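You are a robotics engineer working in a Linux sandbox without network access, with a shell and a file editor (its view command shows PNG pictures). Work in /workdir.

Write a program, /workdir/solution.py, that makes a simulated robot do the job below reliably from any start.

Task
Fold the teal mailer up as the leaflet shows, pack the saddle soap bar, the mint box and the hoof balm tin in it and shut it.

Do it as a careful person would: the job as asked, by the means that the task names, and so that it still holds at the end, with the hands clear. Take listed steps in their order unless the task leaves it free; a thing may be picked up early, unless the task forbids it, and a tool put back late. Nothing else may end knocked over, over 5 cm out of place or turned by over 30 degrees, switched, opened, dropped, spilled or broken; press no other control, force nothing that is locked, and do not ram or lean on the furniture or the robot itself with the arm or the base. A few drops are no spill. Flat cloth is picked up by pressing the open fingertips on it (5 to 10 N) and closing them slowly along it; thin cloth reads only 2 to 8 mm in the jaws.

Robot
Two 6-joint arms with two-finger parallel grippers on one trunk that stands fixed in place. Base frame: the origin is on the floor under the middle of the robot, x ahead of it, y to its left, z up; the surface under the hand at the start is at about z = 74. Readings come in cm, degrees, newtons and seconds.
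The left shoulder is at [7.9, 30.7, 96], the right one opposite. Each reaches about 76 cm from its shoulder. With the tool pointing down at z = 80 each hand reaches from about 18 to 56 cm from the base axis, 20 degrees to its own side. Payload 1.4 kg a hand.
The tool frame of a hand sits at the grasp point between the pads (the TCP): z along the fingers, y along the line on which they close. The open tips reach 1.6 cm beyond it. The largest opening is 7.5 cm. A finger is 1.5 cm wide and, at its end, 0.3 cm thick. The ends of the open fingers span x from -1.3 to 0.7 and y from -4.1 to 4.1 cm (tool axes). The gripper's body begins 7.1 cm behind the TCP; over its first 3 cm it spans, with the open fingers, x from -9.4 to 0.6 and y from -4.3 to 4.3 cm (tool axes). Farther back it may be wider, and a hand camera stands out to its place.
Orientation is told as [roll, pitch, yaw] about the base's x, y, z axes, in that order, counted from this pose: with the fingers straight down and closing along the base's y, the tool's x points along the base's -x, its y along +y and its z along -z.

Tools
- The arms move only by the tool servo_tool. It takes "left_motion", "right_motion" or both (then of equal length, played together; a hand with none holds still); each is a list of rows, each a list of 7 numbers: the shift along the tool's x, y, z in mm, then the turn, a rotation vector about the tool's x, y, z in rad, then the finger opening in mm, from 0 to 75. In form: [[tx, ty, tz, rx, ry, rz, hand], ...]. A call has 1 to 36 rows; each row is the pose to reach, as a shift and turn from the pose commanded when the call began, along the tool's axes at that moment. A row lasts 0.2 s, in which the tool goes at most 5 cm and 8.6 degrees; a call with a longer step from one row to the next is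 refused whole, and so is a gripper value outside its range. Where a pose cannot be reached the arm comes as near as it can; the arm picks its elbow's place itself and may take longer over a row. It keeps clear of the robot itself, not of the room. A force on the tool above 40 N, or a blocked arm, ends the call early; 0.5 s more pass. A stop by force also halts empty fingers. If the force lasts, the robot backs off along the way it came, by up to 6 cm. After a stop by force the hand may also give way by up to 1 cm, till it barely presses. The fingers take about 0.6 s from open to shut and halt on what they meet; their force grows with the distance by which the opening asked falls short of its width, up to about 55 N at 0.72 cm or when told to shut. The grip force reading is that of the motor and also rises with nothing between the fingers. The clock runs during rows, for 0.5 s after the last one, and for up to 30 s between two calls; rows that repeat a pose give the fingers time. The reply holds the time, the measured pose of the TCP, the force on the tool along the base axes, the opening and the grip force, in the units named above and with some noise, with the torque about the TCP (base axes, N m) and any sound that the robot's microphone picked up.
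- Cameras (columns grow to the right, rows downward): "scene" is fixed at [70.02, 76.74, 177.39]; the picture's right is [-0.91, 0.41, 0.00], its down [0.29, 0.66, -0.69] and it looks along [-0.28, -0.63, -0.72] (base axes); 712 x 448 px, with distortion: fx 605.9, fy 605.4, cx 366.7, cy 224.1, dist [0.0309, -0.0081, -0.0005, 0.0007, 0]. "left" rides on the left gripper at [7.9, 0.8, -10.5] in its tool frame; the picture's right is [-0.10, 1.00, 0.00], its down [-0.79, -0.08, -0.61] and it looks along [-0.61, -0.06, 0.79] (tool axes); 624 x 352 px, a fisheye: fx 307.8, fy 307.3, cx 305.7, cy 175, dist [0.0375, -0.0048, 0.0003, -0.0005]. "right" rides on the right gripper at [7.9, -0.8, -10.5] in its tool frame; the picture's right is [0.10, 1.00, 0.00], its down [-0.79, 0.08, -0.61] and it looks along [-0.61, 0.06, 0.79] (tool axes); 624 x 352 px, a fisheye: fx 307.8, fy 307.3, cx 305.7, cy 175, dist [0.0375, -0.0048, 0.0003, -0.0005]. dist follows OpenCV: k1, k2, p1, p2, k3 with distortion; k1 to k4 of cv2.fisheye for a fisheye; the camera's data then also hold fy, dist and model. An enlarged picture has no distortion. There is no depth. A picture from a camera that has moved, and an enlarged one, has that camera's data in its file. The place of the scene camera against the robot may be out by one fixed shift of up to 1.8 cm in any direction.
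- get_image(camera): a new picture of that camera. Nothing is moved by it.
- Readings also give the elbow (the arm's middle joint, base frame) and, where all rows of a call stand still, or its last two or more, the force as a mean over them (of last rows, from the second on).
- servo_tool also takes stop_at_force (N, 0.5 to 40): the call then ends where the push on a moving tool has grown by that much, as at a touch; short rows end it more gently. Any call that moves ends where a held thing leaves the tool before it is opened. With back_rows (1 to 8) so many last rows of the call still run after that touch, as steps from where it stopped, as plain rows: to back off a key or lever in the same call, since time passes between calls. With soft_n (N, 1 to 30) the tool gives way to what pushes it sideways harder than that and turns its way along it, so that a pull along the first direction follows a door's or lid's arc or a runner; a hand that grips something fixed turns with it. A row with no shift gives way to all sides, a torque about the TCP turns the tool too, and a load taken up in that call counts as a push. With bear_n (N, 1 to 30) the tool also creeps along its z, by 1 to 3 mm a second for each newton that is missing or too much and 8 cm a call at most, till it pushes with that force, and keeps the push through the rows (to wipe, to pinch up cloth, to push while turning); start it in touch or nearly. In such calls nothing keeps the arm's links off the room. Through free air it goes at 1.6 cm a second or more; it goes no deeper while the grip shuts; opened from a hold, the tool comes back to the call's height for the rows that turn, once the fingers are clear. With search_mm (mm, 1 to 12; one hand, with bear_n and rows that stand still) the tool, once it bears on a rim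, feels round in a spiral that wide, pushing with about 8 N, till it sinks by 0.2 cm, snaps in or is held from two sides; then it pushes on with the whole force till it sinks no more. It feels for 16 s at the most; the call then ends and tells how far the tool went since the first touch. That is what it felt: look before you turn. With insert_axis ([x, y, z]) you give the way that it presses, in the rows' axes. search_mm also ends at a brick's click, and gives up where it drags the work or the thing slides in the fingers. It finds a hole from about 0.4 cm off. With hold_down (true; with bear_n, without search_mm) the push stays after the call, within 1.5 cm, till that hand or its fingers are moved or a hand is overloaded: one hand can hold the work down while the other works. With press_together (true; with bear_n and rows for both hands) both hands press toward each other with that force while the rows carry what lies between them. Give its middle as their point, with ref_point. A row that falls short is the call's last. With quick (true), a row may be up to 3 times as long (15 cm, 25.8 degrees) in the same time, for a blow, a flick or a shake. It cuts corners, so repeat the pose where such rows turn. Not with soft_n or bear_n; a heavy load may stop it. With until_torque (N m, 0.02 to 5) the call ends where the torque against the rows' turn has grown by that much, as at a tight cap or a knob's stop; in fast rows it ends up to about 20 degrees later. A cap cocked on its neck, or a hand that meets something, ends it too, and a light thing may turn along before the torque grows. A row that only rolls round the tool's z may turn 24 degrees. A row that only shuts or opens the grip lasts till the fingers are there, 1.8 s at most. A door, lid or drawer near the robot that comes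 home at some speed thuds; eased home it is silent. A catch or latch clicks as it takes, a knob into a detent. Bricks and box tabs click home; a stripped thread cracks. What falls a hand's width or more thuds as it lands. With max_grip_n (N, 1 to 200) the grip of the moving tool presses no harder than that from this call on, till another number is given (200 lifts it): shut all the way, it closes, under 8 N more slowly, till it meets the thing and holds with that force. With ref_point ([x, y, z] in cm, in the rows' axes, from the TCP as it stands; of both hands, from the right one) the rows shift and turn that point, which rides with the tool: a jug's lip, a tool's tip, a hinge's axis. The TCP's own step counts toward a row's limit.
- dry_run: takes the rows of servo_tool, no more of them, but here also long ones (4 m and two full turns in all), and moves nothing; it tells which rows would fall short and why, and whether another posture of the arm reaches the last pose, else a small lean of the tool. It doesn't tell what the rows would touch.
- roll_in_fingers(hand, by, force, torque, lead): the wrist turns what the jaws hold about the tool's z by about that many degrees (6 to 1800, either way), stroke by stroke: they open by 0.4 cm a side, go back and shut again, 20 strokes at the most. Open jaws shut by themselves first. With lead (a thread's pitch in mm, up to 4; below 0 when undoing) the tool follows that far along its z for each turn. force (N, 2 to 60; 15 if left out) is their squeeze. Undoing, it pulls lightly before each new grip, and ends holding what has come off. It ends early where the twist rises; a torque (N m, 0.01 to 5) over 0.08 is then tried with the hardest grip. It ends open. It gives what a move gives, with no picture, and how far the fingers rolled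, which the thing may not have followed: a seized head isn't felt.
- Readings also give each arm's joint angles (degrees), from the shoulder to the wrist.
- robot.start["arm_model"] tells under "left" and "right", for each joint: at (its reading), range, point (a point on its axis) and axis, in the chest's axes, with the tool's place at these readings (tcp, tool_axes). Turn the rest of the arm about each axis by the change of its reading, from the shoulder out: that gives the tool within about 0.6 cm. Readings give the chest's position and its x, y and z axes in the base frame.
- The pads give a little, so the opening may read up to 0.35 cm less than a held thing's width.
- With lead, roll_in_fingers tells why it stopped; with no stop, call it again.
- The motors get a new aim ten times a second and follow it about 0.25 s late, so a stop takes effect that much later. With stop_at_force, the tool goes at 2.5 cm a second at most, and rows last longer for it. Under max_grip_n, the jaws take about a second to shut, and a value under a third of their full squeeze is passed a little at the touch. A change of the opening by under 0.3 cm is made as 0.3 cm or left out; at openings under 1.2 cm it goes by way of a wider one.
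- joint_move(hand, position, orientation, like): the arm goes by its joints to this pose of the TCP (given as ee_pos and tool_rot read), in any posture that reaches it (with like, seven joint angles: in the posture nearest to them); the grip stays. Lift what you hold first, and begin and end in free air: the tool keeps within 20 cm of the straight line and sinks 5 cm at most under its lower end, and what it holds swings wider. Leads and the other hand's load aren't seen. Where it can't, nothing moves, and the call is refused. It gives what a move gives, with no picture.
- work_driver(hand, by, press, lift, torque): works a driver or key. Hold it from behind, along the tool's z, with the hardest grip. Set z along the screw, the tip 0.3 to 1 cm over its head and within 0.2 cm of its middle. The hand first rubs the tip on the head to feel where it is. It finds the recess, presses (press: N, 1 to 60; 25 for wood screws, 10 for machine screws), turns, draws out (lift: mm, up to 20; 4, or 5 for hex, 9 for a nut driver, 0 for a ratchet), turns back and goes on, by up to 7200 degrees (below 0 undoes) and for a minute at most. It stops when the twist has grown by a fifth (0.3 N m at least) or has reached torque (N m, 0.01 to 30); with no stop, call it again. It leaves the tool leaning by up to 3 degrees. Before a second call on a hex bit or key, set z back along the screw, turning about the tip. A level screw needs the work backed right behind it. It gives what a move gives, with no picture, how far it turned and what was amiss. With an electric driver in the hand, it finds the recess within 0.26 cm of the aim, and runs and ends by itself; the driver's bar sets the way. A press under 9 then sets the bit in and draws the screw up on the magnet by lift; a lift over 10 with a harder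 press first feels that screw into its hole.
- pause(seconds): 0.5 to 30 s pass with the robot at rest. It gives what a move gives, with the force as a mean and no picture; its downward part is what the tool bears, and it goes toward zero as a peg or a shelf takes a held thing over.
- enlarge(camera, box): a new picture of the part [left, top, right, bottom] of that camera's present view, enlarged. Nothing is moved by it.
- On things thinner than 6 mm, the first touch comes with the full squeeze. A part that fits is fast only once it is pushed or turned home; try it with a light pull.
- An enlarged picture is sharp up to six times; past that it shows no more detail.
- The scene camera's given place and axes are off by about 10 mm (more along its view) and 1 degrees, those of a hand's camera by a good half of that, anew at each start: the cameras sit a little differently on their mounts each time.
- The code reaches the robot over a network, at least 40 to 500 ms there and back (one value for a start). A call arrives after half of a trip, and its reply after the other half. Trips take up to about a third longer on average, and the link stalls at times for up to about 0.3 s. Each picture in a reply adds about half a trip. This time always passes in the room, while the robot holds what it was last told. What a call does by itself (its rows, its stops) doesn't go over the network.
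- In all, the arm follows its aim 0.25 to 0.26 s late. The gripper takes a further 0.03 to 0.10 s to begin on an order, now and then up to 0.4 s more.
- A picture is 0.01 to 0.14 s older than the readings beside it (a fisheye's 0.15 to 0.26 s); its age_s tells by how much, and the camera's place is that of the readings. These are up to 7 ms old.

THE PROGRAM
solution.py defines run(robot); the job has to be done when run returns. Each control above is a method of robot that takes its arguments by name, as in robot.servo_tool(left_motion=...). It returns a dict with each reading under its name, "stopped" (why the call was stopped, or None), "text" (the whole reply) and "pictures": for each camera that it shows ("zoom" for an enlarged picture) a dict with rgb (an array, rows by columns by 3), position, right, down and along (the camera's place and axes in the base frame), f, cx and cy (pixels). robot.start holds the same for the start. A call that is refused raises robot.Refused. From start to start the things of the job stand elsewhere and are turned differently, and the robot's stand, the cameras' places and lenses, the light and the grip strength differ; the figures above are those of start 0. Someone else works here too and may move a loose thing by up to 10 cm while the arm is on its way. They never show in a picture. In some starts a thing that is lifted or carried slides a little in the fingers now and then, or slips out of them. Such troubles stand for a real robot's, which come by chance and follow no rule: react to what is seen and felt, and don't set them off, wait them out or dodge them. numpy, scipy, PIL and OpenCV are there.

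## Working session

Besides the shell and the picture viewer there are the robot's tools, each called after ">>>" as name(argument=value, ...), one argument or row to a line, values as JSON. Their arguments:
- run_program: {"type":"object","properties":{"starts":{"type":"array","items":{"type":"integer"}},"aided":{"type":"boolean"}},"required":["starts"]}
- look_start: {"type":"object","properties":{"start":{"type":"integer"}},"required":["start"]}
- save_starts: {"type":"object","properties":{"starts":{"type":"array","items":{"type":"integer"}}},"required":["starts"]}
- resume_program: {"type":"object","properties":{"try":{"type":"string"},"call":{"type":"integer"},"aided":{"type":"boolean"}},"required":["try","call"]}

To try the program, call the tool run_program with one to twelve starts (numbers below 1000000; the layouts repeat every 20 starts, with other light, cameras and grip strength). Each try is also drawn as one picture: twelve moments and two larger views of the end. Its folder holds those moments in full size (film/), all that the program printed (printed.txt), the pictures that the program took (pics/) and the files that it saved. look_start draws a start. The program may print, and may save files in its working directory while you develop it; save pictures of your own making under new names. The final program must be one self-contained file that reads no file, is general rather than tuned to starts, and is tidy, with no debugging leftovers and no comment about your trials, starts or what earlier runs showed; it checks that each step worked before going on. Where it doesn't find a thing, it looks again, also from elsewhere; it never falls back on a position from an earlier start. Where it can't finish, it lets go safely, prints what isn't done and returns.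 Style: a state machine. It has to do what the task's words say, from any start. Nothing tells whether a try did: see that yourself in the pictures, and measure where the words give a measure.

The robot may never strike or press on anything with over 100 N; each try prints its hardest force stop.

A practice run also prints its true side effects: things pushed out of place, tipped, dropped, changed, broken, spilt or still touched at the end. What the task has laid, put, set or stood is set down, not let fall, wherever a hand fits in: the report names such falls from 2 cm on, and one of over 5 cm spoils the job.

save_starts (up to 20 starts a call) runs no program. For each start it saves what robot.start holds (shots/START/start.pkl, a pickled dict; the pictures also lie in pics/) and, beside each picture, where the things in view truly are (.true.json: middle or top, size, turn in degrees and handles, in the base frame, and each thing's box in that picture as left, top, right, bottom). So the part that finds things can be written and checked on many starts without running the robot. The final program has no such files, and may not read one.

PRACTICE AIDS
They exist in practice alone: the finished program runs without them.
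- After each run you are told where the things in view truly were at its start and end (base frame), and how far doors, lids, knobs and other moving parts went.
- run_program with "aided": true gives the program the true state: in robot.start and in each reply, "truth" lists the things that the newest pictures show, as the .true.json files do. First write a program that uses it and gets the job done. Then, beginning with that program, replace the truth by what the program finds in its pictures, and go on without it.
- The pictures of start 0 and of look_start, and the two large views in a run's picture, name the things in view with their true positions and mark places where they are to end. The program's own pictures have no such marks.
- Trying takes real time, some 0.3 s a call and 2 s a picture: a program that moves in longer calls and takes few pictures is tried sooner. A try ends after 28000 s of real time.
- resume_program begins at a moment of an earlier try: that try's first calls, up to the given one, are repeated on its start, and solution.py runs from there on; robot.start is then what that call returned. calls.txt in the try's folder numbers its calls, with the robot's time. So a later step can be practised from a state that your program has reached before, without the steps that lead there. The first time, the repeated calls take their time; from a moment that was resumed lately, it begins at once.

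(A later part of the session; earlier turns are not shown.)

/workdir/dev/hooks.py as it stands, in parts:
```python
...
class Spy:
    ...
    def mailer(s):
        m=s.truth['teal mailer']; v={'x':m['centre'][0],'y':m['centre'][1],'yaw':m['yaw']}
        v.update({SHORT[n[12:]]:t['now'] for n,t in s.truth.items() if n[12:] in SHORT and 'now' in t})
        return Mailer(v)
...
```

View /tmp/a.png

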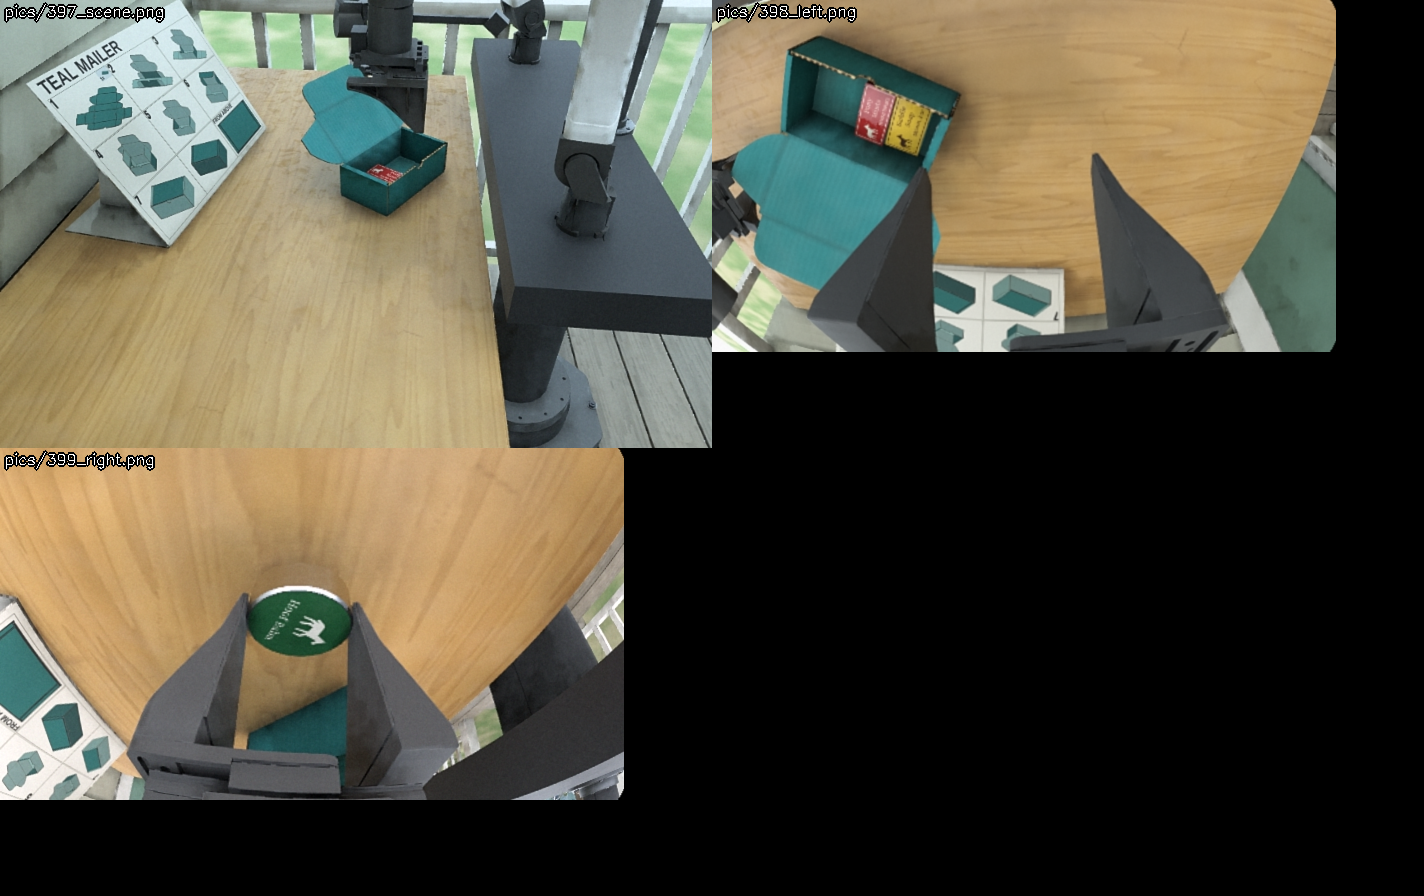

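```bash
cd /workdir
cat src/d_moves.py
```

```text
# ---------------------------------------------------------------- strokes

NO_PUSH = np.zeros(3)
OUTER_PAD = vec(0, -3.75, 1.6)
CORNER = vec(0.7, 0, 1.6)
SQUARE = Mailer({'x': 38.5, 'y': 0, 'yaw': -90})
STRADDLE = tool(90, (-30, 0))
HELD_SLOPE = 80     # of the lid while a hand holds it
SET_TIME = 7        # s for which a crease is held bent, so that it springs back less


def swing(out, up, angle):
    """A flap's direction and its normal, once it is turned by angle from out toward up."""
    return cosd(angle) * out + sind(angle) * up, cosd(angle) * up - sind(angle) * out


def steps(first, last, step):
    return np.linspace(first, last, 1 + int(np.ceil(abs(last - first) / step)))


class Moves:
    """The strokes that fold the card. Their poses are told in the mailer's frame as for the right hand,
    by the place of the tool's point that does the work, and are mirrored for the left hand."""

    def __init__(self, rig, mailer):
        self.rig, self.mailer = rig, mailer

    def placed(self, hand, pose, mailer=None):
        mailer, side = mailer or self.mailer, SIDE[hand]
        mirror, at = vec(side, 1, 1), pose.at * vec(1, side, 1)
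        R = mailer.R @ (mirror[:, None] * pose.R * vec(1, side, 1))
        return Pose(mailer.world(mirror * pose.tip) - R @ (at - TIP), R, pose.gap, mailer.R @ (mirror * pose.push), at)

    def go(self, hand, *poses, **options):
        self.rig.move({hand: [self.placed(hand, pose) for pose in poses]}, **options)

    def where(self, hand):
        pose = self.rig.at(hand)
        return self.mailer.local(pose.tip + pose.R @ (self.rig.hands[hand].pose.at - TIP)) * vec(SIDE[hand], 1, 1)

    def shut(self, hand, force=200):
        """Shuts the jaws where they are and gives the width that they hold."""
        self.rig.move({hand: [self.rig.hands[hand].pose._replace(gap=0)]}, speed=4, rest=3, max_grip_n=force)
        return self.rig.at(hand).gap

    def pinch(self, hand, what):
        """Shuts the jaws on one layer of card, once the hand has got to where it was sent."""
        if np.linalg.norm(self.rig.at(hand).tip - self.rig.hands[hand].pose.tip) > 1.8 or not 0.05 < self.shut(hand) < 0.7:
            raise Setback(f'the {what} is not in the fingers')

    def hold(self, hand, x, y, force=22, above=5, lean=(-38, 0), brace=0.0):
        """Presses the fingertips on card that lies flat; brace is the share that pushes toward the other hand."""
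        def pose(z, push=0):
            return Pose(vec(x, y, z), tool(90, lean), 0, -push * vec(brace, 0, 1))

        self.go(hand, pose(above), pose(2))
        self.go(hand, pose(0.5), pose(0.5), pose(0.4, force), speed=0.5, rest=1)

    def clasp(self, hand, x=4.0, force=18, height=1.8, opening=5.5):
        """Pinches the front wall, which holds it upright, and presses the mailer down by it."""
        def pose(away, gap, push=0):
            return Pose(vec(x, -HALF_DEPTH, height) - away * STRADDLE[:, 2], STRADDLE, gap, -push * EZ)

        self.go(hand, pose(9, opening))
        self.go(hand, pose(0, opening), pose(0, 2), speed=1.2)
        self.pinch(hand, 'front wall')
        self.go(hand, pose(0, 0, force), rest=1)

    def tilt(self, hand, angle=5):
        """Rolls the clasped mailer toward this hand, so that its far side flap lifts; gives the pose before."""
        before, turn = self.rig.hands[hand].pose, rot(self.mailer.R[:, 1], SIDE[hand] * angle)
        pivot = self.mailer.world(SIDE[hand] * HALF_WIDTH * EX)
        self.rig.move({hand: [before._replace(push=NO_PUSH), Pose(pivot + turn @ (before.tip - pivot), turn @ before.R)]},
                      turn=2, rest=1)
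        return before

    def unclasp(self, hand):
        pose = self.rig.hands[hand].pose._replace(push=NO_PUSH)
        free = pose._replace(gap=5)
        self.rig.move({hand: [pose, free, free, free._replace(tip=free.tip - 9 * free.R[:, 2])]}, speed=1.5)

    def let_go(self, hand, rise=5):
        pose = self.rig.hands[hand].pose._replace(push=NO_PUSH)
        self.rig.move({hand: [pose, pose._replace(tip=pose.tip + rise * EZ)]})

    def drag(self, goal, spots):
        """Slides the mailer to goal under both hands' fingertips, each on the handiest of the spots on its side."""
        way = [self.mailer.toward(goal, part) for part in np.linspace(0, 1, 5)]

        def press(hand, spot, mailer, z=CARD, force=0, pull=NO_PUSH):
            R = self.placed(hand, Pose(EX, tool(80, (-24, 4))), SQUARE).R
            return Pose(mailer.world(vec(SIDE[hand] * spot[0], spot[1], z)), R, 0, pull - force * EZ)

        def handiness(hand, spot):
            poses = [press(hand, spot, mailer) for mailer in way]
            return min(self.rig.hands[hand].ease(*poses), 25, *(2 * (-SIDE[hand] * pose.tip[1]) + 10 for pose in poses))

        chosen = {hand: max(spots, key=lambda spot: handiness(hand, spot)) for hand in HANDS}

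        def run(*stages, **options):
            self.rig.move({hand: [press(hand, spot, *stage) for stage in stages] for hand, spot in chosen.items()},
                          **options)

        def pulled(hand, spot):
            pull = 3 * unit(press(hand, spot, way[-1]).tip - press(hand, spot, way[0]).tip)
            return [press(hand, spot, mailer, CARD, 5, pull) for mailer in way]

        def lags(mailer):
            return np.array([press(hand, spot, mailer).tip - self.rig.at(hand).tip for hand, spot in chosen.items()]) * vec(1, 1, 0)

        run((way[0], 14), (way[0], 5), (way[0], 2.5), speed=3)
        run((way[0], CARD), (way[0], CARD, 5), speed=0.6, rest=1)
        landing = lags(way[0])
        self.rig.move({hand: pulled(hand, spot) for hand, spot in chosen.items()}, speed=0.7, turn=2, rest=2)
        for _ in range(3):
            left = np.clip(lags(way[-1]) - landing, -1.2, 1.2)
            if np.abs(left).max() > 0.35:
                self.rig.move({hand: [arm.pose._replace(tip=arm.pose.tip + lag)]
                               for (hand, arm), lag in zip(self.rig.hands.items(), left)}, speed=0.4, rest=2)
        self.mailer = way[-1]
        run((way[-1], CARD), (way[-1], 12), speed=2)

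    def drag_by_wall(self, hand, goal):
        """Slides the mailer to goal by its front wall."""
        self.clasp(hand, force=2, height=3, opening=4)
        held = self.rig.hands[hand].pose
        tip, R = self.mailer.local(held.tip), self.mailer.R.T @ held.R
        way = [self.mailer.toward(goal, part) for part in np.linspace(0, 1, 5)]
        self.rig.move({hand: [held._replace(tip=mailer.world(tip), R=mailer.R @ R) for mailer in way]},
                      speed=0.7, turn=2, rest=2)
        self.mailer = way[-1]
        self.unclasp(hand)

    def scoop(self, hand, hinge, length, lean, peak, press=7):
        """Presses a pad against a flat flap's cut edge and carries that edge up along its arc."""
        def pose(place, push=NO_PUSH):
            return Pose(place, tool(0, lean), 3.5, push, TIP - 1.75 * EY)

        def arc(angle):
            push = -press * swing(EX, EZ, angle / 2)[0] + min(angle / 6, 1.5) * EZ
            return pose(hinge + length * swing(EX, EZ, angle)[0], push)

        landing = hinge + (length + 0.7) * EX
        self.go(hand, pose(landing + 3 * EZ))
        self.go(hand, pose(landing + EZ), pose(landing + 0.2 * EZ), pose(landing + 0.2 * EZ, -3 * EZ),
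                speed=0.6, rest=2)
        hinge = hinge + self.where(hand)[2] * EZ
        self.go(hand, pose(arc(0).tip, -2 * EX - 3 * EZ), pose(arc(0).tip, -press * EX - 3 * EZ), arc(0), speed=0.3)
        for angle in steps(16, peak + 26, 5):
            self.go(hand, arc(angle), speed=0.3, rest=1)
            out, _, up = self.where(hand) - hinge
            if up > length * sind(peak) or np.hypot(out, up) < length - 2:
                break
        self.go(hand, pose(arc(peak).tip), pose(landing + 0.7 * EX + up * EZ), speed=1)
        return np.hypot(out, up) > length - 2

    def scoop_wing(self, hand):
        return self.scoop(hand, vec(WING_HINGE, 17.2, 0), WING_END - WING_HINGE, (-10, 15), 24)

    @staticmethod
    def shovel(hinge, angle, push=0.0, x=6.8):
        """The lower pad under the lid, which is raised by angle about the crease at Y = hinge."""
        along, normal = swing(EY, EZ, angle)
        R = rot(EX, angle / 3) @ rot(EZ, -12) @ tool(0, (-70 - min(angle / 6, 5), 0))
        return Pose(vec(x, hinge, 0.3) + (13.3 - hinge) * along, R, 7.5, push * normal, OUTER_PAD)

    def slide_under_lid(self, hand):
        start, end = self.shovel(0, 0, x=14.5), self.shovel(0, 0, x=6.5)
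        self.go(hand, Pose(vec(18, 13, 6), tool(0, (-35, 15)), 7.5), start._replace(tip=start.tip + vec(1, 0, 4)))
        self.go(hand, start, start._replace(push=-EZ), speed=1, rest=1)
        self.go(hand, end._replace(push=-EZ - 2 * EX), speed=0.7, rest=1)

    def tip_base(self, hand):
        """With the front wall held down, raises all the rest and so breaks the front crease."""
        self.go(hand, *(self.shovel(-HALF_DEPTH, angle, min(angle / 4, 2)) for angle in steps(0, 56, 4)),
                speed=1.4, rest=2)
        self.go(hand, *(self.shovel(-HALF_DEPTH, angle) for angle in steps(56, 0, 7)), speed=2.4)

    def raise_back_wall(self, hand):
        self.go(hand, *(self.shovel(HALF_DEPTH, angle, min(angle / 2, 3.5)) for angle in steps(0, 74, 5)),
                speed=0.8, rest=2)
        self.go(hand, *(self.shovel(HALF_DEPTH, angle) for angle in steps(70, 25, 15)),
                self.shovel(HALF_DEPTH, 25, x=17), speed=1.8)

    def bend_back_wall(self, hand, press=15):
        """Takes the raised lid in the jaws and carries it forward and down, upright as it is. That sets the
        back wall upright and leaves the lid leaning back, out of the way."""
        def pose(wall, lid, gap, push=NO_PUSH, away=0.0):
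            R = rot(EX, max(lid, 70) - 90) @ tool(90, (-64, 0))
            foot, up = vec(6.8, HALF_DEPTH, CARD / 2), swing(EY, EZ, wall)[0]
            tip = foot + HEIGHT * up + 3.7 * swing(EY, EZ, lid)[0] + max(gap - CARD, 0) / 2 * R[:, 1] - away * R[:, 2]
            return Pose(foot + 4 * up, R, gap, push, TIP + R.T @ (foot + 4 * up - tip))

        def carry(wall, force):
            return pose(wall, 75, 0, force * swing(EY, EZ, wall + 15)[1])

        start = min(self.mailer['back'] + self.mailer['lid'] / 4, 76) - 16
        self.go(hand, self.shovel(HALF_DEPTH, start, x=17))
        self.go(hand, self.shovel(HALF_DEPTH, start), speed=1.5)
        self.go(hand, *(self.shovel(HALF_DEPTH, angle, 2.5) for angle in steps(start + 6, 76, 6)), speed=1, rest=1)
        self.go(hand, pose(82, 82, 7.5, -EY), pose(82, 82, 2, -EY), speed=1.2, rest=1)
        self.pinch(hand, 'lid')
        self.go(hand, *(carry(wall, 7) for wall in steps(95, 140, 7)), carry(148, press), speed=0.5, rest=1)
        self.rig.wait(SET_TIME)
        self.go(hand, *(carry(wall, 0) for wall in steps(145, 100, 15)), speed=1)
        self.go(hand, pose(100, 75, 1)._replace(gap=7.5), rest=1)
        self.go(hand, pose(100, 82, 1, away=9)._replace(gap=7.5), speed=2)

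    def right_back_wall(self, hand):
        """Pushes the back wall upright again after the ears have tipped it out."""
        def pose(angle, push=0.0, away=0.0):
            along, normal = swing(EY, EZ, angle)
            place = vec(7.5 + away, HALF_DEPTH, CARD / 2) + 4 * along - 0.8 * normal
            return Pose(place, tool(0, (-70, 0)), 0, push * normal)

        start = self.mailer['back'] - 15
        self.go(hand, pose(start, 0, 9), pose(start))
        self.go(hand, pose(85, 1), pose(99, 2), speed=0.8, rest=2)
        self.go(hand, pose(70), pose(70, 0, 9), speed=1.5)

    def bend_front_wall(self, hand, press=12):
        """Takes the raised edge on the finger's side, then bends the wall over with the tip till it has set."""
        hinge, rest = vec(3, -HALF_DEPTH, CARD / 2), min(self.mailer['front'], 70)

        def pose(angle, push=5.2):
            along, normal = swing(-EY, EZ, angle)
            if angle < 80:
                place, push = hinge + (FRONT_END - HALF_DEPTH) * along - vec(0, 0.65, 2), 0.6 * push * EY
            else:
                place = hinge + 4.6 * along - np.interp(angle, (100, 150), (0.5, 0.25)) * normal
                push = push * swing(-EY, EZ, angle - 10)[1]
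            return Pose(np.maximum(place, vec(-99, -99, 0.7)), tool(90, (-38, 8)), 0, push)

        first, last = pose(rest, 0), pose(72, 0)
        self.go(hand, first._replace(tip=first.tip + vec(0, -1.2, 2.5)), speed=1.5)
        self.go(hand, first._replace(tip=first.tip - 1.2 * EY), speed=0.5, rest=1)
        self.go(hand, first, *map(pose, steps(rest, 140, 6)), speed=0.7, rest=2)
        self.go(hand, pose(149, press), speed=0.7)
        self.rig.wait(SET_TIME)
        self.go(hand, *(pose(angle, 0) for angle in steps(146, 72, 12)), last._replace(tip=last.tip + 6 * EZ),
                speed=1.2)

    def fold_ear(self, hand, wall):
        """Circles the ear's hinge with the fingertip, low down, where the push tips the wall least."""
        back = 1 if wall == 'back' else -1
        up, inward = swing(back * EY, EZ, self.mailer[wall])
        hinge = vec(EAR_HINGE, back * HALF_DEPTH, CARD / 2) + 2.0 * up
        rest = min(self.mailer[f'{hand} {wall} ear'], 40)

        def pose(angle, push=0.0, away=0.0):
            along, normal = swing(EX, inward, angle)
            R = rot(EZ, -np.interp(angle, (40, 130), (0, 20 + 20 * back))) @ tool(0, (-61, 0))
            radius = np.interp(angle, (0, 40, 110, 150), (3.2, 2.4, 2.4, 3.1))
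            return Pose(hinge + radius * along - 0.6 * normal - away * R[:, 2], R, 0, push * normal)

        behind = pose(rest - 35)
        behind = behind._replace(tip=behind.tip + (min(rest, 0) / 25 - 0.6 - 0.6 * back) * inward)
        self.go(hand, behind._replace(tip=behind.tip - 7 * behind.R[:, 2]))
        self.go(hand, behind, speed=1.5, rest=1)
        self.go(hand, *(pose(angle, np.interp(angle, (30, 110), (0.8, 1.7))) for angle in steps(rest - 10, 160 + 8 * back, 12)),
                speed=0.8)
        self.rig.wait(SET_TIME / 2)
        self.go(hand, *map(pose, steps(150, 65, 20)), pose(65, 0, 8), speed=1.5)

    @staticmethod
    def side_wall(outer, inner, reach):
        """The point on the inner wall's underside at reach from its hinge, and the way into the card there,
        with the outer wall at the angle outer and the inner one at the angle inner to the table."""
        along, normal = swing(EX, EZ, inner)
        corner = (vec(HALF_WIDTH, 0, CARD / 2) + (TOP_HINGE - HALF_WIDTH) * swing(EX, EZ, outer)[0]
                  + (INNER_HINGE - TOP_HINGE) * swing(EX, EZ, max(0.72 * outer + 0.28 * inner, min(inner - 50, 180)))[0])
        return corner + reach * along - CARD / 2 * normal, normal

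    def raise_side(self, hand):
        """Slides the lower finger under the side flap while the other hand tilts the mailer, and stands it up."""
        def pose(outer, inner, push=0.0, away=0.0):
            place, normal = self.side_wall(outer, inner, 2.5)
            R = rot(EY, 68) @ tool(0, (0, 20))
            return Pose(np.maximum(place + vec(away, 0, 0), vec(-99, -99, 0.5)), R, 7.5, push * normal, OUTER_PAD)

        start = pose(0, 0, away=5)
        self.go(hand, start._replace(tip=start.tip + 4 * EZ))
        self.go(hand, start, speed=1.2)
        level = self.tilt(OTHER[hand])
        self.go(hand, pose(0, 0), speed=1, rest=1)
        self.rig.move({OTHER[hand]: [level._replace(push=NO_PUSH), level]})
        self.go(hand, *(pose(angle, 1.1 * angle, min(angle / 10, 1.2)) for angle in steps(5, 90, 8)), speed=1.1, rest=2)
        self.go(hand, pose(90, 120, 1.5), speed=1.1, rest=2)
        self.go(hand, pose(90, 100), pose(70, 80), pose(45, 55), pose(45, 55, away=5), speed=2)

    def roll_side(self, hand):
        """One fingertip leads the inner wall over and down while the other holds the outer wall up."""
        def pose(outer, inner, load=1.0, away=0.0):
            place = self.side_wall(outer, inner, np.interp(inner, (130, 170, 215, 240), (2.2, 1.5, 1.5, 2.3)))[0]
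            lean = min((270 - inner) / 2, 60)
            gap = (HALF_WIDTH + CARD / 2 - place[0]) / cosd(lean) if inner >= 150 else 3.4
            push = vec(np.interp(inner, (85, 115, 150, 180), (-1.3, -3.3, -1.8, 0.7)), 0,
                       np.interp(inner, (100, 120, 155, 225, 245), (0, -1.7, -5.5, -6, 0)))
            return Pose(place + away * EX, rot(EY, lean) @ tool(0, (0, 20)), gap, load * push, TIP + gap / 2 * EY)

        self.go(hand, pose(48, 60, 0, 4), rest=1)
        self.go(hand, pose(48, 60, 0), pose(70, 85), pose(89, 110), speed=1.2, rest=2)
        self.go(hand, *(pose(90, inner) for inner in steps(118, 235, 8)), speed=0.6, turn=4, rest=1)
        return self.where(hand)[0] < EAR_HINGE - 0.6

    def pinch_side(self, inner, lean, reach=4.6, squeeze=0.0, press=0.0):
        """The side wall between the fingers, with the inner fingertip low and the outer finger on its ridge."""
        place, across = self.side_wall(90, inner, reach)[0], swing(EX, EZ, lean)[0]
        ridge = vec(HALF_WIDTH + CARD / 2, 0, HEIGHT + CARD / 2)
        gap = max((ridge - place) @ across, (ridge - place)[0] / cosd(lean))
        return Pose(place + gap / 2 * across, rot(EY, -lean) @ tool(0, (0, 20)), gap - squeeze, -press * EZ)

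    def lock_side(self, hand, press=11, lean=16):
        """Lifts the inner wall's tab along the floor as the jaws close, then draws it down into its slot."""
        self.go(hand, self.pinch_side(238, -8, 3), self.pinch_side(240, 5, 4), self.pinch_side(243, lean),
                speed=0.6, turn=4, rest=1)
        self.go(hand, self.pinch_side(250, lean), *(self.pinch_side(inner, lean, squeeze=0.2, press=3) for inner in (258, 270)),
                speed=0.4, rest=2)
        self.go(hand, self.pinch_side(270, 0, squeeze=press / 55, press=press), turn=3, rest=4)

    def press_ridge(self, hand):
        """Presses on a rolled side wall, harder step by step, till its tab clicks home."""
        def pose(z, push=0):
            return Pose(vec(8.6, 0, HEIGHT + z), tool(90, (4, 10)), 0, -push * EZ)

        clicks = self.rig.clicks
        self.go(hand, pose(5), rest=1)
        self.go(hand, pose(1), pose(0.3), speed=0.8)
        for push in (6, 12, 17, 22):
            self.go(hand, pose(0.3, push), speed=0.8, rest=3)
            if self.rig.clicks > clicks or self.where(hand)[2] < HEIGHT - 1.2:
                break
        self.let_go(hand)

    def on_lid(self, x, reach, ahead=0.0):
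        """The point at reach from the lid's hinge and so far ahead of its inner face."""
        up, inward = swing(EY, EZ, self.mailer['back'] + self.mailer['lid'])
        hinge = vec(x, HALF_DEPTH, CARD / 2) + HEIGHT * swing(EY, EZ, self.mailer['back'])[0]
        return hinge + reach * up + ahead * inward

    def lid_turn(self, more=0.0):
        """The turn from an upright lid to the lid as it leans."""
        return rot(EX, self.mailer['back'] + self.mailer['lid'] - 90 + more)

    def holding_lid(self, slope, gap=0.0, ahead=0.0, push=0.0, press=0.0, away=0.0):
        """The fingers astride the open lid's side, with the lid at that slope."""
        R = rot(EX, max(slope, HELD_SLOPE) - 90) @ tool(90, (-66, 0))
        along, normal = swing(EY, EZ, slope)
        return Pose(self.on_lid(6.6, 0) + 5.2 * along + ahead * normal - away * R[:, 2], R, gap, push * normal - press * along)

    def clasp_lid(self, hand):
        """Takes the open lid between the fingers from the side and holds it nearly upright."""
        start = min(self.mailer['back'] + self.mailer['lid'], HELD_SLOPE)
        self.go(hand, self.holding_lid(start, 7.5, away=10))
        self.go(hand, self.holding_lid(start, 7.5), speed=1.5)
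        self.go(hand, *(self.holding_lid(slope, 4, 1.8, 2.5) for slope in steps(start, HELD_SLOPE + 8, 8)),
                self.holding_lid(HELD_SLOPE, 2), speed=1)
        self.pinch(hand, 'lid')
        self.mailer = self.mailer.but({'lid': HELD_SLOPE - self.mailer['back']})

    def stand_lid(self, hand):
        """Presses the mailer down by the clasped lid and bends that past the upright, so that it stays standing."""
        self.go(hand, self.holding_lid(HELD_SLOPE, press=6), self.holding_lid(100, push=1, press=6), speed=0.6, turn=4, rest=8)
        self.go(hand, self.holding_lid(88, press=3), self.holding_lid(88), speed=0.8, turn=4)

    def circle(self, hand, pose, hinge, axis, angle, peak, force, **options):
        """Leads a flap round its hinge along pose(angle, push). Each step starts from where the flap is felt
        to be, and the push grows where it lags. Gives the angle that it reached."""
        for _ in range(12):
            goal = min(angle + 30, peak + 4)
            self.go(hand, pose((angle + goal) / 2, force), pose(goal, force), speed=1.2, turn=6, rest=1, **options)
            wanted, found = (np.cross(axis, place - hinge) for place in (pose(goal, force).tip, self.where(hand)))
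            lag = np.degrees(np.arctan2(np.cross(found, wanted) @ axis, found @ wanted))
            angle, force = goal - lag, np.clip(force + 0.13 * lag, 1, 13)
            if angle > peak - 5:
                break
        return angle

    def fold_tuck(self, hand, peak):
        """The rear finger's pad leads the tuck flap over, then its tip bends it on and down. The other hand
        holds the lid, which still gives a little."""
        hinge, slope = self.on_lid(0.5, LID_LENGTH), self.mailer['back'] + self.mailer['lid']

        def pose(angle, push=0.0, behind=0.0, away=0.0):
            along, normal = swing(EY, EZ, slope + angle)
            R = rot(EX, np.clip(slope + angle, 85, 158) - 90) @ tool(90, (-45, 0))
            place = hinge + 3.5 * along - (behind + CARD / 2) * normal + 0.16 * push * normal[1] * EY - away * R[:, 2]
            return Pose(place, R, 4.5, push * normal, CORNER - 2.25 * EY)

        rest = min(self.mailer['tuck'], 70)
        self.go(hand, pose(rest, 0, 2.1, 7))
        self.go(hand, pose(rest, 0, 2.1), speed=1.5, rest=1)
        self.go(hand, pose(rest), *(pose(angle, 5) for angle in steps(rest + 12, 85, 10)), speed=0.5, turn=4)
        self.circle(hand, pose, hinge, EX, 85, peak, 5)
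        self.rig.wait(SET_TIME)
        self.go(hand, *map(pose, steps(peak - 10, 82, 15)), pose(82, 0, 1.5), pose(82, 0, 1.5, 7), speed=1.5)

    def fold_wing(self, hand, give, peak):
        """Circles the wing's hinge with the fingertip; at the end the lid gives way by so much."""
        turn = self.lid_turn()

        def pose(angle, push=0.0, away=0.0):
            along, normal = swing(EX, -turn[:, 1], angle)
            R = rot(turn[:, 2], -np.interp(angle, (40, 130), (8, 42))) @ tool(0, (-72, 0))
            place = self.on_lid(WING_HINGE, 5.2, -np.interp(angle, (110, 160), (0, give))) + 4 * along - 0.15 * normal
            return Pose(place - away * R[:, 2], R, 0, push * normal, CORNER)

        rest = min(self.mailer[f'{hand} wing'], 50)
        self.go(hand, pose(rest - 30, away=7))
        self.go(hand, pose(rest - 30), speed=1.5, rest=1)
        self.circle(hand, pose, self.on_lid(WING_HINGE, 5.2), -turn[:, 2], rest - 5, peak, 2.2)
        self.rig.wait(SET_TIME / 2)
        self.go(hand, *map(pose, steps(peak - 10, 65, 20)), pose(65, 0, 8), speed=1.5)

    def ease_wing(self, hand):
        """Closes the jaws loosely round a wing that leans in, and so sets it square: else it would land on the goods."""
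        def pose(x, gap, away=0.0):
            R = tool(0, (0, 66))
            return Pose(self.on_lid(x, 5, 3.8) - away * R[:, 2], R, gap)

        self.go(hand, Pose(vec(14, -6, 16), tool(20, (-10, 45)), 4.5), pose(7.5, 4.5, 5))
        self.go(hand, pose(7.5, 4.5), speed=1.2, rest=1)
        self.go(hand, pose(WING_HINGE + 0.3, 0.9), speed=0.3, rest=3)
        self.go(hand, pose(WING_HINGE + 0.1, 3.5), speed=0.6, rest=1)
        self.go(hand, pose(WING_HINGE + 0.1, 3.5, 5), Pose(vec(14, -6, 16), tool(20, (-10, 45)), 4.5), speed=2)

    @staticmethod
    def on_closing_lid(opening, back_from_edge=0.0):
        """A point on the lid's middle line, with the lid at that angle above the rim."""
        return vec(0.5, HALF_DEPTH, HEIGHT + CARD / 2) + (LID_LENGTH - back_from_edge) * swing(-EY, EZ, opening)[0]

    def opening(self):
        """The lid's angle above the rim."""
        return 180 - self.mailer['back'] - self.mailer['lid']

    def take_lid(self, hand):
        """One fingertip bends the tuck flap well in and draws the lid over; then the jaws pinch the two."""
        def pose(opening, tuck, gap, push=NO_PUSH, rise=0.0):
            opening = min(opening, self.opening())
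            along, normal = swing(EY, EZ, 180 - opening + tuck)
            place = self.on_closing_lid(opening) + 3.4 * along - 0.15 * normal + rise * EZ
            R = rot(EX, np.interp(opening, (35, 60, 70, 100), (25, 0, 0, 8))) @ tool(90, (-35, 0))
            return Pose(place, R, gap, push, CORNER + gap / 2 * EY)

        tuck = self.mailer['tuck']
        self.go(hand, pose(180, tuck, 6, rise=3))
        self.go(hand, pose(180, tuck, 6, rise=0.6), pose(180, tuck, 6, -1.5 * EZ), speed=0.8, rest=1)
        self.go(hand, pose(92, 103, 5.5, -3 * EZ), pose(80, 118, 5, vec(0, 0.5, -4)),
                pose(64, 124, 3.7, vec(0, 0.5, -4.5)), speed=0.4, rest=1)
        self.go(hand, pose(63, 134, 2.8, -4.5 * EZ), speed=0.3, rest=2)

    def pressing_lid(self, opening, force, lean=-8, gap=5):
        """The rear finger on the lid."""
        place = self.on_closing_lid(opening, 3.3) + 0.15 * EZ
        return Pose(place, rot(EX, lean) @ tool(90, (-35, 0)), gap, -force * EZ, CORNER - gap / 2 * EY)

    def lower_lid(self, hand):
        """Carries the pinched tuck flap in behind the front wall, and leaves the lid under the rear finger."""
        def pinch(opening):
            R = rot(EX, 65 - opening) @ tool(90, (-35, 0))
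            place = self.on_closing_lid(opening) + 3.15 * swing(EY, EZ, -opening - 23)[0]
            return Pose(place, R, 2.8, -4.5 * EZ, CORNER)

        self.go(hand, *map(pinch, steps(min(self.opening(), 60), 24, 6)), speed=0.4, turn=2.5, rest=1)
        self.go(hand, self.pressing_lid(23, 4, 36, 3.4), self.pressing_lid(21, 4, 15, 4.5), self.pressing_lid(17, 4),
                speed=0.5, turn=4)

    def press_lid(self, hand, force):
        self.go(hand, self.pressing_lid(8, 5), self.pressing_lid(0, 8), self.pressing_lid(0, force), speed=0.4)
        self.rig.wait(SET_TIME)
        self.let_go(hand)
```

```bash
cd /workdir; sed -n '/^def agreement\|^def estimate/,/^class Ground/p' src/b_model.py | head -120; grep -n "^def \|^class \|^    def " src/b_model.py | tr '\n' ' '
```

```text
def estimate(views, expected, creases):
    """The mailer as the pictures show it, and the share of its edges that they bear out.
    The other creases, and those that can't be seen, stay as expected."""
    evidence = [Evidence(view, expected.world(vec(0, 4, 4))) for view in views]

    def best(mailer, changes, judges=()):
        def merit(other):
            surprise = np.minimum([abs(other[name] - expected[name]) for name in creases], 30).sum()
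            sunk = np.maximum(TABLE - 0.4 - other.place(RIM_PANEL[::20], RIM_POINT[::20])[:, 2], 0).sum()
            return (sum(part.score(other) for part in evidence) + 20 * sum(judge(other) for judge in judges)
                    - 5 * surprise - 100 * sunk)

        return max([mailer] + [mailer.but(change) for change in changes], key=merit)

    mailer = expected
    for sizes, reaches in (((4, 2, 1, 0.5), (10, 7, 5)), ((0.5,), (6, 5, 4, 3)), ((), (4, 3, 2))):
        for size in sizes:
            before = None
            while mailer is not before:
                before, mailer = mailer, best(mailer, [{key: mailer[key] + sign * size * (3 if key == 'yaw' else 1)}
                                                       for key in PLACE for sign in (-1, 1)])
        for name in creases:
            judges = [own_edges(view, mailer, name) for view in views if not sizes]
            mailer = best(mailer, alternatives(mailer, name), judges)
        for reach in reaches:
            mailer, agreement = fit_edges(views, mailer, creases, reach)
    return mailer, agreement


# ---------------------------------------------------------------- the table and the things on it

def on_map(layer, points):
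    cells = np.round((points[..., :2] - MAP_POINTS[0, 0, :2]) / MAP_STEP).astype(int)
    return layer[np.clip(cells[..., 1], 0, len(MAP_Y) - 1), np.clip(cells[..., 0], 0, len(MAP_X) - 1)]


def depth_inside(region):
    """Each map cell's distance from the region's rim, above 0 inside."""
    inside, outside = (cv2.distanceTransform(part.astype(np.uint8), cv2.DIST_L2, 5) for part in (region, ~region))
    return MAP_STEP * (inside - outside)


class Ground:
14:def mailer_panels(): 18:    def add(name, parent, pivot, axis, outline): 21:    def both(half): 56:def panel_chart(): 67:def panel_at(points): 72:def rim_samples(step=0.45): 88:class Mailer: 91:    def __init__(self, values): 100:    def __getitem__(self, key): 103:    def but(self, changes): 106:    def toward(self, goal, part=1.0): 110:    def near(self, other, distance, angle): 113:    def world(self, point): 116:    def local(self, point): 119:    def place(self, numbers, points): 123:    def cast(self, eye, rays, memory=None): 138:def meet_panel(number, eye, rays): 149:class View: 152:    def __init__(self, hand, picture, q, lead, pose): 168:    def project(self, points, pose=None): 175:    def rays(self, pixels): 183:def sample(image, pixels, outside=np.nan): 191:def match_edges(view, mailer, reach, chosen=None): 215:def edge_errors(view, mailer, edges, pose=None): 220:def robust_step(errors, x, spread, scale): 231:def nudged(pose, x): 235:def fit_camera(view, mailer): 253:def search_blank(views): 271:def calibrate(arms, sessions): 279:    def misfits(x): 298:class Evidence: 301:    def __init__(self, view, centre): 314:    def score(self, mailer): 318:def search_near(views, expected): 331:def alternatives(mailer, name): 346:def side_creases(hand): 350:def fit_edges(views, mailer, creases, reach): 355:    def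 moved(x): 358:    def errors(x): 367:def own_edges(view, mailer, name): 373:    def judge(other): 380:def estimate(views, expected, creases): 385:    def best(mailer, changes, judges=()): 411:def on_map(layer, points): 416:def depth_inside(region): 422:class Ground: 425:    def __init__(self, views, blank): 444:def tint(view, item): 459:def beside_item(item, places, points): 468:def fit_item(item, view, image, guess): 478:    def best(places): 491:def find_item(item, views, allowed, floor=0.0): 
```

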